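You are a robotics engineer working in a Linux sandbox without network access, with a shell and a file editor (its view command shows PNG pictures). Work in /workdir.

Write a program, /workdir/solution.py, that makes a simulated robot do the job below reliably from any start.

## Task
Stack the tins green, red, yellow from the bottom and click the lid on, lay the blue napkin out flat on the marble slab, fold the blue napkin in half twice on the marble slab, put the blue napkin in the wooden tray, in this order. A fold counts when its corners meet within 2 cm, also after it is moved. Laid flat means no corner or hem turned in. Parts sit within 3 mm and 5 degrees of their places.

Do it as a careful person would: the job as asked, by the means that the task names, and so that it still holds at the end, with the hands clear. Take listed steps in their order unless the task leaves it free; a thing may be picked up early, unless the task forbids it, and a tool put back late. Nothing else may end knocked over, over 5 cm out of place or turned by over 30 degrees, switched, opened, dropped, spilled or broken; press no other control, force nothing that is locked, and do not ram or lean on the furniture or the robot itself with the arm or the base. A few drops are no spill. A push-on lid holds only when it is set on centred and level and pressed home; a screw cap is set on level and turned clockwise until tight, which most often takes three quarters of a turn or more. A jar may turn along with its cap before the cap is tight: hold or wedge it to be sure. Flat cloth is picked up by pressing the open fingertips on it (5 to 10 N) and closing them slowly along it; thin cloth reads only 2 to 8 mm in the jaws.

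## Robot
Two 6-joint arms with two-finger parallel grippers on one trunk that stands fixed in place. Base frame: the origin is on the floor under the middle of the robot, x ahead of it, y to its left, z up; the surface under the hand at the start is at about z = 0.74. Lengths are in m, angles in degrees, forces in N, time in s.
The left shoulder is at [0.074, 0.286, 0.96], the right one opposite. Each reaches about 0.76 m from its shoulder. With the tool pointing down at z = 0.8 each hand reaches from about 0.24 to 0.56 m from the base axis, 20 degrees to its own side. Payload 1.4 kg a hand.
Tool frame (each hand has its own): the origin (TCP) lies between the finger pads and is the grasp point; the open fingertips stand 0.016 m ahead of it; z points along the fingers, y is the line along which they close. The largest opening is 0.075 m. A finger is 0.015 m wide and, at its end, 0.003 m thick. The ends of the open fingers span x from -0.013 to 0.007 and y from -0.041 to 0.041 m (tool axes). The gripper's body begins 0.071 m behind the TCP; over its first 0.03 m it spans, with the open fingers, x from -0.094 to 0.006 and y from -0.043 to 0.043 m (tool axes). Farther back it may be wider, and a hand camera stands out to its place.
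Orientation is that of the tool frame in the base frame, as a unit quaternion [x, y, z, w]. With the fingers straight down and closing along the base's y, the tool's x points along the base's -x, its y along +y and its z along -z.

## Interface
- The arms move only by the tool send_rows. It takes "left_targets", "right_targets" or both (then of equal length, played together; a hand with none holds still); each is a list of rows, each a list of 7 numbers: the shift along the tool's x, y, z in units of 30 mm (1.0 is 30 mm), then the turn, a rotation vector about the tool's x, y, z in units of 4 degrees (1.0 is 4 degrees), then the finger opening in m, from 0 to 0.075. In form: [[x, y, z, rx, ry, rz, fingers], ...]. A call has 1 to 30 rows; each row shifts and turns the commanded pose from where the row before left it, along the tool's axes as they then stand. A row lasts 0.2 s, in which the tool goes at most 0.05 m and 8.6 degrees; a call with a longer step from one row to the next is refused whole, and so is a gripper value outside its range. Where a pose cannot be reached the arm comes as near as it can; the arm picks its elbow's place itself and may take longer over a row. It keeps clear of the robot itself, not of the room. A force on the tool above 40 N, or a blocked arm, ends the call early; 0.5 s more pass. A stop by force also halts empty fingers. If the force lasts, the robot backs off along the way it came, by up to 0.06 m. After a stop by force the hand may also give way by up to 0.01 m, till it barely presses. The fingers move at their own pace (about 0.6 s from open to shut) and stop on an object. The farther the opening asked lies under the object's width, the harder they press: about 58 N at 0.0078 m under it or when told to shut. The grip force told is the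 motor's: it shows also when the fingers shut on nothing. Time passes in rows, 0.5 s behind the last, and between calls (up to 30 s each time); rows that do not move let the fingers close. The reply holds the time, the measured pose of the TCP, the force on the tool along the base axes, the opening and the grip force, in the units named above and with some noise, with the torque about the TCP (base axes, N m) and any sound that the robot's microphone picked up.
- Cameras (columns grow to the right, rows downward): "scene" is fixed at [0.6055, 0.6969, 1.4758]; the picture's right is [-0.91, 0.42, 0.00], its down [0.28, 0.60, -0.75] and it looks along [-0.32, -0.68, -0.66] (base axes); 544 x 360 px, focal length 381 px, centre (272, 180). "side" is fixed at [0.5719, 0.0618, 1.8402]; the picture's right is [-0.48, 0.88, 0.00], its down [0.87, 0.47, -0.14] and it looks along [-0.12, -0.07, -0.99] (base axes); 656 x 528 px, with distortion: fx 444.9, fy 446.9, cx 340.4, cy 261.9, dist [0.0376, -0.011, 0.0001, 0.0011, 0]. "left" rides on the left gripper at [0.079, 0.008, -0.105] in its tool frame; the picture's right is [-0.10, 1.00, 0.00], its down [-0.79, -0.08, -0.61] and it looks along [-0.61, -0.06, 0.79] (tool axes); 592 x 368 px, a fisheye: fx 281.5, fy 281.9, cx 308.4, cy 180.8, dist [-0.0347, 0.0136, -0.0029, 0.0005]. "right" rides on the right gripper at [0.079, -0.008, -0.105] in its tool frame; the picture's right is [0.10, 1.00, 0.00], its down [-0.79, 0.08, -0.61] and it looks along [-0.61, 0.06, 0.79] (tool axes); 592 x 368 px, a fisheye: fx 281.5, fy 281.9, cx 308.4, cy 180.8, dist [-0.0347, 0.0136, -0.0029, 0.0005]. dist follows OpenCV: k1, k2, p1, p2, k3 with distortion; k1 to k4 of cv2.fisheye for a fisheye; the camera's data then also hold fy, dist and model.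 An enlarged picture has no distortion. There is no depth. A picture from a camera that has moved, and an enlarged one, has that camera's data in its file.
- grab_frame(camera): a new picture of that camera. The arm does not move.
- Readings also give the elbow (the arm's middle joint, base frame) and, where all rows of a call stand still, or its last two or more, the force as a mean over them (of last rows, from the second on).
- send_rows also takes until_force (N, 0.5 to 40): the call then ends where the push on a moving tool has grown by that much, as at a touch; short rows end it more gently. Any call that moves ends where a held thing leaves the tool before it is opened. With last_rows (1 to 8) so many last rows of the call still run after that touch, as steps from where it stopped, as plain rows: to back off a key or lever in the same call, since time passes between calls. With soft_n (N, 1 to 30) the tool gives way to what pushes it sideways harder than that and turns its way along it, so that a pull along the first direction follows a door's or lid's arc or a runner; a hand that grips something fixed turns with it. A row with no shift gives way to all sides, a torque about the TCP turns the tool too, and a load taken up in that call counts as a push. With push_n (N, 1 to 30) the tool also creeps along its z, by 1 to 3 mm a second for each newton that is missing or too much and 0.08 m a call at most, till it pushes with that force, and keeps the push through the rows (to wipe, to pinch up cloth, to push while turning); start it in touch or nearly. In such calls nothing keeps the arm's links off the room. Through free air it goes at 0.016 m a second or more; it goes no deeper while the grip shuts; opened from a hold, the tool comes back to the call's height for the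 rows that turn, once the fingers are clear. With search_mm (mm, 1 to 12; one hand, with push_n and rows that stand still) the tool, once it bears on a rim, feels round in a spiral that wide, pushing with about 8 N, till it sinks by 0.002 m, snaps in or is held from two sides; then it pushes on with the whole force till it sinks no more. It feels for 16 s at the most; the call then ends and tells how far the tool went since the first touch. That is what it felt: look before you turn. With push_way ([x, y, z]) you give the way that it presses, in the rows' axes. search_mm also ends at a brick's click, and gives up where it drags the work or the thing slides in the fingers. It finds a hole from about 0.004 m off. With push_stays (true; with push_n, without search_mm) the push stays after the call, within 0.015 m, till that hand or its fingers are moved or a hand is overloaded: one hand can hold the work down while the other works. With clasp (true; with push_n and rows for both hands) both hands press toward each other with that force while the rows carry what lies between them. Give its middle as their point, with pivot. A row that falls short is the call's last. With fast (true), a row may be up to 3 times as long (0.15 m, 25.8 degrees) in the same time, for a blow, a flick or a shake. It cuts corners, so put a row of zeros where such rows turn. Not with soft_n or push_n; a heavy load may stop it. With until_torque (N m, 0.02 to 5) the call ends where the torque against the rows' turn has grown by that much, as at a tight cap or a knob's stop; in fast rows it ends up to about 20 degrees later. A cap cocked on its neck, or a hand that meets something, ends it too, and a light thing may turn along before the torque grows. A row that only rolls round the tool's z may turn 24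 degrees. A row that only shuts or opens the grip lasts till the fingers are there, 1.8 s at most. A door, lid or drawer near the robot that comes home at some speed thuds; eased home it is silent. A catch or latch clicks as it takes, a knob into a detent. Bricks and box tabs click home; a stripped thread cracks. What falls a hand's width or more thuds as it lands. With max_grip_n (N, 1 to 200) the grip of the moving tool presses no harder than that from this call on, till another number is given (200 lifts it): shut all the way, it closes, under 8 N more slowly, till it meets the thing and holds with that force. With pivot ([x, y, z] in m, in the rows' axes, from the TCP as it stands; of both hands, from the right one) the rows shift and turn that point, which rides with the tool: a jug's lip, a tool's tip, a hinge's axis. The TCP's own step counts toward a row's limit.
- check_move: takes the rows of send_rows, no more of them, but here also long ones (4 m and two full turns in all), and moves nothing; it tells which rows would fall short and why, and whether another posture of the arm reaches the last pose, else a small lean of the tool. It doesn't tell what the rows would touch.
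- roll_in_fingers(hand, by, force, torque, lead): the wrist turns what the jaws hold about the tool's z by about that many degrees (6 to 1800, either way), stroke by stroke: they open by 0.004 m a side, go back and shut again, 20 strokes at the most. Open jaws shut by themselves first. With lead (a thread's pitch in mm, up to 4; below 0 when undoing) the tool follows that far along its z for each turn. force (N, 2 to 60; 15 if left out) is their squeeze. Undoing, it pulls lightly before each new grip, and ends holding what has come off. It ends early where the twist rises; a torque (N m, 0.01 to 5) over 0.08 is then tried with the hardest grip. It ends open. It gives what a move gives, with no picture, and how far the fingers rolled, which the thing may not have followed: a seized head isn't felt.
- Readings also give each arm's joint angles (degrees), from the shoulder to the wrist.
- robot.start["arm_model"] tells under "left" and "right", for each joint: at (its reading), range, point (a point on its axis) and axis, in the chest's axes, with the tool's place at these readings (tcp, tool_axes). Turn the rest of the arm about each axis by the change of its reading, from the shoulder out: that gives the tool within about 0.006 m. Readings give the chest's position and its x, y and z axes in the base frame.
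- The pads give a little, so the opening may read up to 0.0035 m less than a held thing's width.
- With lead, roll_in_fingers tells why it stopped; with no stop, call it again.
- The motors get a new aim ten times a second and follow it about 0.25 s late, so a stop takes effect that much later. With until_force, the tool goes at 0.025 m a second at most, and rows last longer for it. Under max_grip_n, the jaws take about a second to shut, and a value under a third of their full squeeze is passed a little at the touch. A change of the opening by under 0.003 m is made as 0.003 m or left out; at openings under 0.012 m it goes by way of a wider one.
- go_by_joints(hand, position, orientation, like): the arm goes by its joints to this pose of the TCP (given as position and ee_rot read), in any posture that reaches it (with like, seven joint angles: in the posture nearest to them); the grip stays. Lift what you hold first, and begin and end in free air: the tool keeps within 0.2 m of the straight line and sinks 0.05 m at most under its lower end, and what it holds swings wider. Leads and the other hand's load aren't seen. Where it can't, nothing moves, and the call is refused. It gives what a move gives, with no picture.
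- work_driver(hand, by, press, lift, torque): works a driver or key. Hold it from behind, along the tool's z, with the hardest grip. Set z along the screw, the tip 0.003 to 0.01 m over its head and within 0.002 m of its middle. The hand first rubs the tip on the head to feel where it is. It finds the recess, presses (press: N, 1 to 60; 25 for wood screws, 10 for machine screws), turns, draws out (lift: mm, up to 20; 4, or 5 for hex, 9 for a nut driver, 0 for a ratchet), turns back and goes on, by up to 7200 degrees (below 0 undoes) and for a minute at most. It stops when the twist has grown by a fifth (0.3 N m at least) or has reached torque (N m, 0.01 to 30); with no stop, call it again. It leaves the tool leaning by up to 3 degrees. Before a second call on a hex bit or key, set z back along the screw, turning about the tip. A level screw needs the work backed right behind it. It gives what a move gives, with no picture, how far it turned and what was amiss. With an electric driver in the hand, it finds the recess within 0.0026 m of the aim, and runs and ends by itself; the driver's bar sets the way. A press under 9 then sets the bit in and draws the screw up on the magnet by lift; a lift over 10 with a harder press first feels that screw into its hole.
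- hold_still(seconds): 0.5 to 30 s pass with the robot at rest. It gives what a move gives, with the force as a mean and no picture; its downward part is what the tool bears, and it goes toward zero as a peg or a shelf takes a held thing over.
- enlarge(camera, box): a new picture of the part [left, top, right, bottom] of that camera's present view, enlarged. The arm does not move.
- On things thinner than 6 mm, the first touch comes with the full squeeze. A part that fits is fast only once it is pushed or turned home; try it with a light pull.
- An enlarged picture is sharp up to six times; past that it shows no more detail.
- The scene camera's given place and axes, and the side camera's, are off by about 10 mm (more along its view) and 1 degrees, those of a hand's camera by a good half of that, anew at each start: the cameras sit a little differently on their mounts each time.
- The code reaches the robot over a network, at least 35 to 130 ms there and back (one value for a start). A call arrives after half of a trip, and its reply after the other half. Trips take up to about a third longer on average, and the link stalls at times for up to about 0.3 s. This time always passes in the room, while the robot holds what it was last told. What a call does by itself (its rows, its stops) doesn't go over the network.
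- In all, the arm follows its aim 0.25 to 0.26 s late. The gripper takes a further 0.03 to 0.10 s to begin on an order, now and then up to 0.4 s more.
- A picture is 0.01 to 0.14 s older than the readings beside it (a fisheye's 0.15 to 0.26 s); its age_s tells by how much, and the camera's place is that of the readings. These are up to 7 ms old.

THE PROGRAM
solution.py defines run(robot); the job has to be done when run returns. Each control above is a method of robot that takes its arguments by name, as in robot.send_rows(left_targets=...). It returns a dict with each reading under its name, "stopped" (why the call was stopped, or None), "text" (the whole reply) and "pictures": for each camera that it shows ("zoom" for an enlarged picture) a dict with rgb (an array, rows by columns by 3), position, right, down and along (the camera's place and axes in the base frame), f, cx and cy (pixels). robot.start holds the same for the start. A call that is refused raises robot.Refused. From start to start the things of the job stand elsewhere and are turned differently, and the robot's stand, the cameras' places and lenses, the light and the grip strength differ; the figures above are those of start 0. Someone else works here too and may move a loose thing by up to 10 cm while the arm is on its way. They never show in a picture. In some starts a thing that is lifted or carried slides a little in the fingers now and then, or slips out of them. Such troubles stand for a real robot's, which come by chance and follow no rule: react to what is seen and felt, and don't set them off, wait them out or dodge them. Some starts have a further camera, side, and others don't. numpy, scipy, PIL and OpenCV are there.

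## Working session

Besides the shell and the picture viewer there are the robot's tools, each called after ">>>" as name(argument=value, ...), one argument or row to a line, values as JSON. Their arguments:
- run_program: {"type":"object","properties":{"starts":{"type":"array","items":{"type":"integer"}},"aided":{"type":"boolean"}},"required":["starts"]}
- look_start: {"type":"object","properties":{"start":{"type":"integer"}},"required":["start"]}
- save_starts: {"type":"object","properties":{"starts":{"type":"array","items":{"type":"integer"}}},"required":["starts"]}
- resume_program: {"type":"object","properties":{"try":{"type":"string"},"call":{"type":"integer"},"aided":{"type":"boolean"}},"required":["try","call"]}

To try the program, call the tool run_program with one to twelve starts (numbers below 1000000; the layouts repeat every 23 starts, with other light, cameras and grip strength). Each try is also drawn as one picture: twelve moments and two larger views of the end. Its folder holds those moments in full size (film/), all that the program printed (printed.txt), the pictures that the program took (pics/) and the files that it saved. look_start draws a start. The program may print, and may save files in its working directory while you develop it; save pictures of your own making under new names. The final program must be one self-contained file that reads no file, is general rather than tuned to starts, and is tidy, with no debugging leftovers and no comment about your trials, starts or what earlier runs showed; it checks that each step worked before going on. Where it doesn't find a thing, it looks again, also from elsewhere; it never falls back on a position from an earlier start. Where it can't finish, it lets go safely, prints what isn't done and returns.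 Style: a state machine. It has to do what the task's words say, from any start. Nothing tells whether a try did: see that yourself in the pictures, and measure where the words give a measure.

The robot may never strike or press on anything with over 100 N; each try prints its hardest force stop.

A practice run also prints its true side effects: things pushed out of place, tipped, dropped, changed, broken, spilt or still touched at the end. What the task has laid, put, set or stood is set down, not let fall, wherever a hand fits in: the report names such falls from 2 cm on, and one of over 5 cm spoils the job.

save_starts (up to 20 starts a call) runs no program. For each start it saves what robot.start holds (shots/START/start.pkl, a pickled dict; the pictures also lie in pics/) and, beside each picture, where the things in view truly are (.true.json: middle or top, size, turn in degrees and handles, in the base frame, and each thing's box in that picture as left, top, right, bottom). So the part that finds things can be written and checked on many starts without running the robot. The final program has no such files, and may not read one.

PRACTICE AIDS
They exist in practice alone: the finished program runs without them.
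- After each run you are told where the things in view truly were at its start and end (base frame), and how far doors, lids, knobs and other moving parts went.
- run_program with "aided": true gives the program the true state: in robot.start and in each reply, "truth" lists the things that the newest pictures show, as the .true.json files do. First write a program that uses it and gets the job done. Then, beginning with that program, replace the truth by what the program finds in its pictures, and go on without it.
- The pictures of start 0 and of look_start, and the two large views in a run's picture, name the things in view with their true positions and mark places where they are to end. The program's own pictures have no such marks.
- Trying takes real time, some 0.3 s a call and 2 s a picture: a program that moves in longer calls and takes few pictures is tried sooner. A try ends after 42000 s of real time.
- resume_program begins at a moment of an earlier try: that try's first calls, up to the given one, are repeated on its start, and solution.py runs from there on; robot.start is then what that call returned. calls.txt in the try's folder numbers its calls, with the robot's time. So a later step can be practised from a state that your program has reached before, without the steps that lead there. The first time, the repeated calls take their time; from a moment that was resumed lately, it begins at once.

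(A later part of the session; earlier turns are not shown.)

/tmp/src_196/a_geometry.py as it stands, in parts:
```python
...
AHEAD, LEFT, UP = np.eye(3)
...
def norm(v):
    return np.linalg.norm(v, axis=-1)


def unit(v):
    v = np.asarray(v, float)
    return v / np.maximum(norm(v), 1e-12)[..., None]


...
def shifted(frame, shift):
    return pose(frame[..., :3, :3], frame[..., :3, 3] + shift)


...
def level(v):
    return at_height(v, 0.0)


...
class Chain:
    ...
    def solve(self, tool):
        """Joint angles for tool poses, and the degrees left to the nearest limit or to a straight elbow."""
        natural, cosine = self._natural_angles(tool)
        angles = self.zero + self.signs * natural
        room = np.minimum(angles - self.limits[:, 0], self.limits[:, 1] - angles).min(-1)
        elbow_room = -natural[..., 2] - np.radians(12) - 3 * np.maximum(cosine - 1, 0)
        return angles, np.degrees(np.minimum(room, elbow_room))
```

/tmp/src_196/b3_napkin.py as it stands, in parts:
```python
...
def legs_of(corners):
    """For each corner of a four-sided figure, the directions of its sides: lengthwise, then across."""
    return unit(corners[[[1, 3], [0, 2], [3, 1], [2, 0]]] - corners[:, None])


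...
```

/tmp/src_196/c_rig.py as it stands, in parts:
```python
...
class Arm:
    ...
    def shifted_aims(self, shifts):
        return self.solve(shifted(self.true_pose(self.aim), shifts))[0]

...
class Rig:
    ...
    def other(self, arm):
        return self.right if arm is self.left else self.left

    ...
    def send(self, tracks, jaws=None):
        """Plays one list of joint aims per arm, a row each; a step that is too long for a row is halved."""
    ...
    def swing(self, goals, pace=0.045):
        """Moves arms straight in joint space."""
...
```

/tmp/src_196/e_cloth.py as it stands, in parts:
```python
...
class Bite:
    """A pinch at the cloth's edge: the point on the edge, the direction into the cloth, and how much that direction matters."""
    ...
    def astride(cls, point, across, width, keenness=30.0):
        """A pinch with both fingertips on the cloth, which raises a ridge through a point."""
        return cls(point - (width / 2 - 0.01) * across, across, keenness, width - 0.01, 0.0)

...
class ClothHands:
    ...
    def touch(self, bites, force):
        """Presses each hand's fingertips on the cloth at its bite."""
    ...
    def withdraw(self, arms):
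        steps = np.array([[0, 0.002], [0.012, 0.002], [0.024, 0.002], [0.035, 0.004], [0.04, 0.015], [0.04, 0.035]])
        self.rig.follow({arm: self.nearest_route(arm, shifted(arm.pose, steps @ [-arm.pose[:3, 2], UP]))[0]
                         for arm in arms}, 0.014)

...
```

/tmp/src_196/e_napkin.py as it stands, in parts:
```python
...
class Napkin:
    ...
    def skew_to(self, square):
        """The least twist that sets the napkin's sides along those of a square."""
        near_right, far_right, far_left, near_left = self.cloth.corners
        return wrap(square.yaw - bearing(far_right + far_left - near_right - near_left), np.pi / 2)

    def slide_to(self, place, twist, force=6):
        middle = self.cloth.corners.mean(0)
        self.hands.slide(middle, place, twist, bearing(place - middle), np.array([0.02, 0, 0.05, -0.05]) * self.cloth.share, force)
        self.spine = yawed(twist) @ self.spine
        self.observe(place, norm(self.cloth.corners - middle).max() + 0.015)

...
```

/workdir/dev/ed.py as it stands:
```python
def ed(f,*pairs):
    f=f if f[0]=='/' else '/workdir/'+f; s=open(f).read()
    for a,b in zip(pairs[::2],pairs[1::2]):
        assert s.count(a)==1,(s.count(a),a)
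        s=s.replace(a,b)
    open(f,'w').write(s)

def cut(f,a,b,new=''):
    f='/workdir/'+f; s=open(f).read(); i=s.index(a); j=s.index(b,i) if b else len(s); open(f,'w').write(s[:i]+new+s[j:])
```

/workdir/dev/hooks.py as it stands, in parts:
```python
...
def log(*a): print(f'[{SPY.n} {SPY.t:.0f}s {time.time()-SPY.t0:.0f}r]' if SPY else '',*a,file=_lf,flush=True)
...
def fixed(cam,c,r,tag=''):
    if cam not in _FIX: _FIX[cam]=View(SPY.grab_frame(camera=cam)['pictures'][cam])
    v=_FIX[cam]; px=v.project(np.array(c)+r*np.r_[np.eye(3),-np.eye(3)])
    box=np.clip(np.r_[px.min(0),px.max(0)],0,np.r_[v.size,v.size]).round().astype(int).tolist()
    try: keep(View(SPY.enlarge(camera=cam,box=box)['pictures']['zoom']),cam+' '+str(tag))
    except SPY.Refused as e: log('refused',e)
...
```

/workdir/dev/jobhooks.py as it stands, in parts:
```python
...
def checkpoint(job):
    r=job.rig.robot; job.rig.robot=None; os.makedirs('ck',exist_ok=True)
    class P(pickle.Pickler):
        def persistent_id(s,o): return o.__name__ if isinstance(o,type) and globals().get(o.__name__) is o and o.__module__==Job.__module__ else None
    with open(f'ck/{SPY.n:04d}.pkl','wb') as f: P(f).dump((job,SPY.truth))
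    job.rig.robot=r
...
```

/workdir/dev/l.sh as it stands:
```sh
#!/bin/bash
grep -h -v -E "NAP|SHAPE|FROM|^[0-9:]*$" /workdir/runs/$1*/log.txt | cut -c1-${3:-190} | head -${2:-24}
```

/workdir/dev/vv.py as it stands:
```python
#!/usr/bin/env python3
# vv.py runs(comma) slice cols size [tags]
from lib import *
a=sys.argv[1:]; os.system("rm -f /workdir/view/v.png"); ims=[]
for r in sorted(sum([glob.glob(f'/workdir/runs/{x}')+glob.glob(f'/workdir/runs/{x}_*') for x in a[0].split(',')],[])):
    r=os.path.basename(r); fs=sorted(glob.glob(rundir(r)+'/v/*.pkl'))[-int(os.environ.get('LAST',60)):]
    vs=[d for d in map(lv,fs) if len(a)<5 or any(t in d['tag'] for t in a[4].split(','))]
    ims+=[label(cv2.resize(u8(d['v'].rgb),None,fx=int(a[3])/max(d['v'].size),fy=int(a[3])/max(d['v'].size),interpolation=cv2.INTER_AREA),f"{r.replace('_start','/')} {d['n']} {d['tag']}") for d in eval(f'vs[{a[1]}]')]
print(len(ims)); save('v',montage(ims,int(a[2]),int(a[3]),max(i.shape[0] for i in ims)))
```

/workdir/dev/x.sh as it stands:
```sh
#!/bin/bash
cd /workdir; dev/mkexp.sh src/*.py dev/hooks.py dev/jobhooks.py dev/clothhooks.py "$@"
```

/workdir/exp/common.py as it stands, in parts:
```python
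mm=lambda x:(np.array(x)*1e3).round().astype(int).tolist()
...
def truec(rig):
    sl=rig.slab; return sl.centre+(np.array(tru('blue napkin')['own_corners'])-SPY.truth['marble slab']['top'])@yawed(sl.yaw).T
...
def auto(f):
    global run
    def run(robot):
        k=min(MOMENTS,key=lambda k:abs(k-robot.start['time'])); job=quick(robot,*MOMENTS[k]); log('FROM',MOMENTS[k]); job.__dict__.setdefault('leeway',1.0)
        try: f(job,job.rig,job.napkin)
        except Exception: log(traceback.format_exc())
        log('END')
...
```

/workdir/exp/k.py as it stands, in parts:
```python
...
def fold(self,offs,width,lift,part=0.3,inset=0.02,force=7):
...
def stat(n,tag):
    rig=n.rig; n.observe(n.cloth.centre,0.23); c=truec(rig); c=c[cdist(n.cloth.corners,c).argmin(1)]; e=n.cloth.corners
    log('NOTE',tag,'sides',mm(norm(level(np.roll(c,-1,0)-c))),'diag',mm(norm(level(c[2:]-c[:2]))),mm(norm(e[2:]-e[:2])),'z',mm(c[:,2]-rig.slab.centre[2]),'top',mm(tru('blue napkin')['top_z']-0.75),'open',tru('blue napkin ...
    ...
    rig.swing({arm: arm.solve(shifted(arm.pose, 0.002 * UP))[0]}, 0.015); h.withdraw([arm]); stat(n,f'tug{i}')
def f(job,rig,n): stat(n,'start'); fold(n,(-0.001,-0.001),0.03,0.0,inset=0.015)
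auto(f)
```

View /workdir/view/v.png

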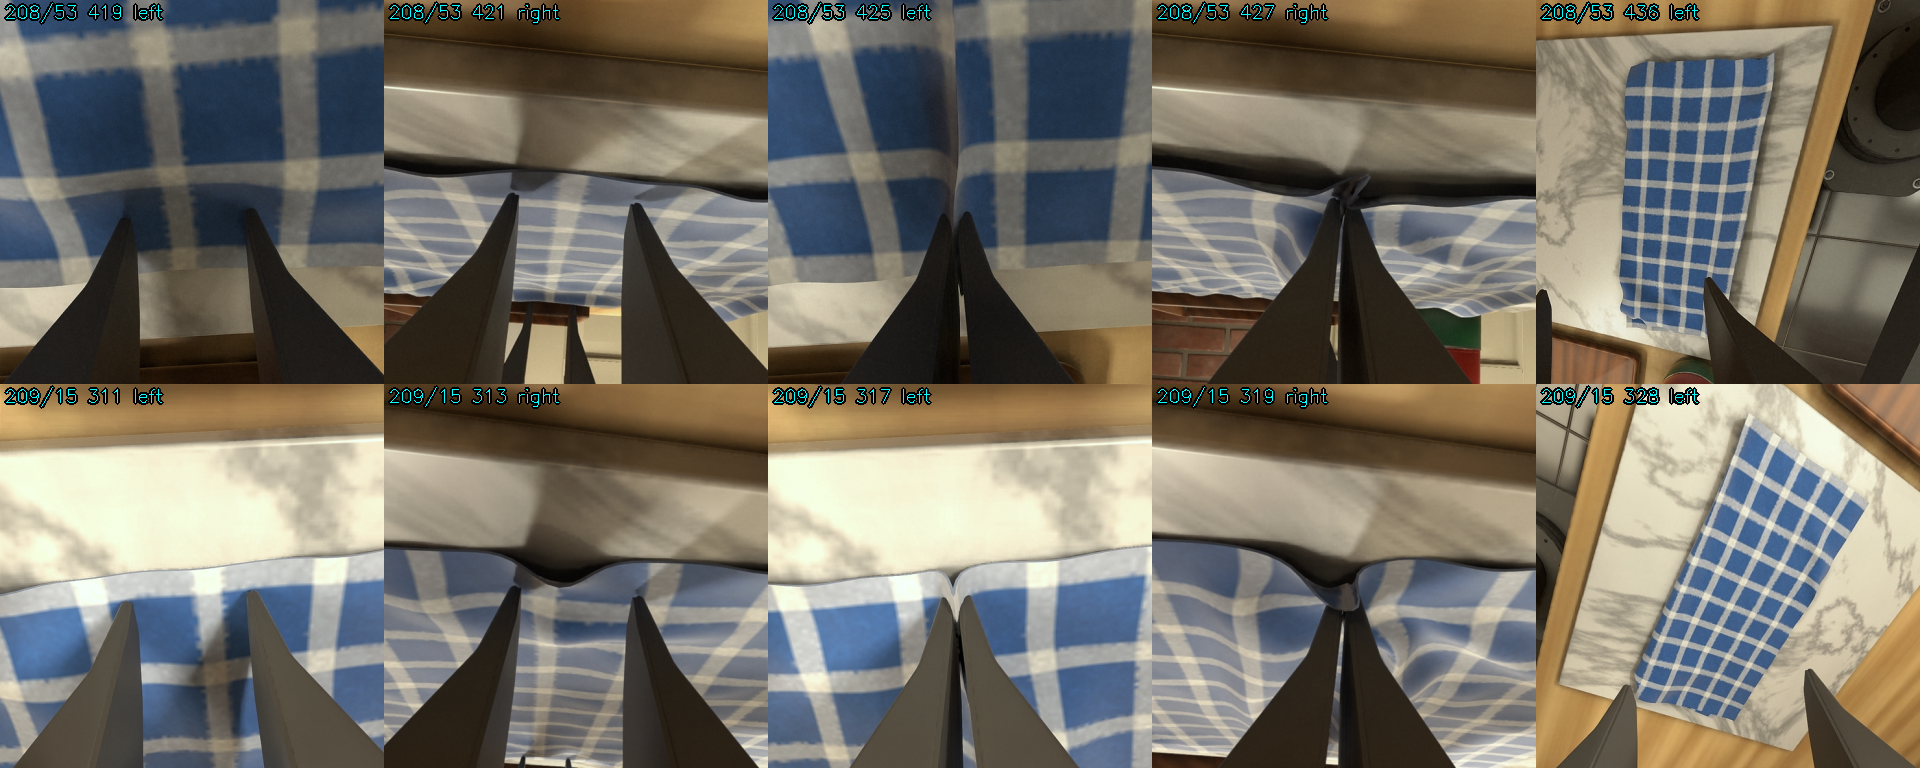

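```bash
cd /workdir && python3 - <<'EOF'
import sys; sys.path.insert(0,'dev')
from ed import *
cut('exp/k.py',"def f(job","auto(f)","""def pull(n,ir,il,length,inset=0.013):
    rig,hands,cl=n.rig,n.hands,n.cloth; L=legs_of(cl.corners).sum(1)
    tips={arm:min(cl.outline,key=lambda p:p@L[i]) for arm,i in((rig.right,ir),(rig.left,il))}
    P={arm:tips[arm]+inset*L[i] for arm,i in((rig.right,ir),(rig.left,il))}
    out={arm:unit(level(P[arm]-P[rig.other(arm)])) for arm in P}; need=length-norm(np.subtract(*tips.values()))
    hands.touch({arm:Bite.astride(P[arm],out[arm],0.0,0.3) for arm in P},6)
    span=lambda:norm(rig.left.tip-rig.right.tip); s0=span()
    for k in range(4):
        lack=s0+need-span()
        if lack<0.002: break
        rig.send({arm:arm.shifted_aims(np.linspace(0,min(lack/2+(0.01 if k==0 else 0.002),0.025 if k==0 else 0.007),4)[1:,None]*out[arm]) for arm in P})
    fixed('scene',cl.centre,0.2,'pulled'); c=truec(rig); c=c[cdist(cl.corners,c).argmin(1)]
    log('NOTE pulled',k,mm(need),mm(span()-s0),[mm((arm.tip-P[arm])@out[arm]) for arm in P],'true',mm(norm(c[ir]-c[il])))
    rig.swing({arm: arm.solve(shifted(arm.pose, 0.002 * UP))[0] for arm in P}, 0.015)
    hands.withdraw(P); stat(n,f'pull{ir}{il}')
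def f(job,rig,n):
    board=rig.slab.centre+[-0.025,-0.1,0]
    n.slide_to(board,n.skew_to(rig.slab)); stat(n,'slid')
    pull(n,0,3,0.32); pull(n,1,2,0.32); pull(n,0,2,0.452)
    n.slide_to(board,n.skew_to(rig.slab)); stat(n,'slid'); checkpoint(job); log('CK')
    fold(n,(-0.001,-0.001),0.03,0.0,inset=0.015)
""")
EOF
dev/x.sh exp/common.py exp/k.py
```

```text
(no output)
```

>>> resume_program(
  try="155_start53",
  call=403,
  aided=true,
)

```text
start 53: the program ran to its end; ended at 874 s after 127 calls; force stops 0; side effects: none; picture: runs/210_start53/film.png
truly, at the start (base frame, m): green tiffin tin middle [0.336, 0.523, 0.763], turned 39.0 degrees; red tiffin tin middle [0.386, 0.044, 0.763], turned -122.0 degrees; yellow tiffin tin middle [0.346, 0.654, 0.763], turned -77.0 degrees; tiffin lid middle [0.442, -0.085, 0.754], turned 172.0 degrees; blue napkin middle [0.638, 0.003, 0.763], its own corners [[0.634, 0.024, 0.741], [0.712, -0.054, 0.741], [0.673, 0.046, 0.741], [0.528, 0.056, 0.742]], 17% lying open; marble slab top [0.46, 0.29, 0.75], turned -90.0 degrees; lunch tray top [0.53, 0.602, 0.745], turned -90.0 degrees; wooden tray middle [0.53, 0.602, 0.751], turned -90.0 degrees
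truly, at the end (base frame, m): green tiffin tin middle [0.337, 0.524, 0.763], turned 39.0 degrees; red tiffin tin middle [0.337, 0.525, 0.803], turned -51.0 degrees; yellow tiffin tin middle [0.337, 0.525, 0.843], turned -74.0 degrees; tiffin lid middle [0.337, 0.525, 0.874], turned -116.0 degrees; blue napkin middle [0.383, 0.285, 0.754], its own corners [[0.448, 0.435, 0.754], [0.459, 0.446, 0.751], [0.477, 0.132, 0.751], [0.421, 0.122, 0.751]], 50% lying open; marble slab top [0.46, 0.29, 0.75], turned -90.0 degrees; lunch tray top [0.53, 0.602, 0.745], turned -90.0 degrees; wooden tray middle [0.53, 0.602, 0.751], turned -90.0 degrees
```

```bash
cd /workdir; dev/l.sh 210 60 | grep -v seen; cd dev; python3 vv.py 210 -15: 5 384
```

```text
[421 686s 42r] NOTE slid sides [300, 307, 301, 306] diag [420, 439] [422, 437] z [-6, -9, 1, 1] top 12 open 0.95 at [-18, -91, -1] 6
[434 704s 77r] NOTE pulled 3 24 24 [8, 16] true 319
[440 716s 92r] NOTE pull03 sides [297, 306, 310, 312] diag [422, 443] [425, 442] z [-5, -9, 1, 1] top 11 open 0.96 at [-22, -86, -1] 6
[450 733s 114r] NOTE pulled 1 16 15 [3, 8] true 316
[459 754s 135r] NOTE pull12 sides [298, 313, 308, 312] diag [425, 445] [427, 444] z [-5, -9, 1, 1] top 9 open 0.96 at [-22, -84, -1] 5
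[471 773s 161r] NOTE pulled 3 28 29 [16, 14] true 448
[480 788s 178r] NOTE pull02 sides [310, 314, 314, 312] diag [440, 444] [444, 444] z [-6, -9, 1, 1] top 6 open 0.98 at [-19, -86, -1] 4
[500 820s 218r] NOTE slid sides [308, 310, 309, 310] diag [434, 440] [434, 442] z [-7, -9, 1, 1] top 8 open 0.96 at [-19, -94, -1] 5
[500 820s 218r] CK
[500 820s 218r] NOTE hem [-0.03  0.41] row-middle [0, -5]
[510 836s 239r] NOTE touch left by plan -2 by close-up 1 yaw 86 z [ 0.  0. -1.]
[512 838s 244r] NOTE touch right by plan -1 by close-up -3 yaw 85 z [ 0.02  0.21 -0.98]
[514 846s 287r]   shut [1.8, 2.0]
[514 846s 287r] z [2, -7]
[521 859s 345r]   release at [1.8, 1.8]
[530 874s 364r] NOTE result left [11, 11, -3] right [56, 10, 0] top 26
[530 874s 364r] END
15
```

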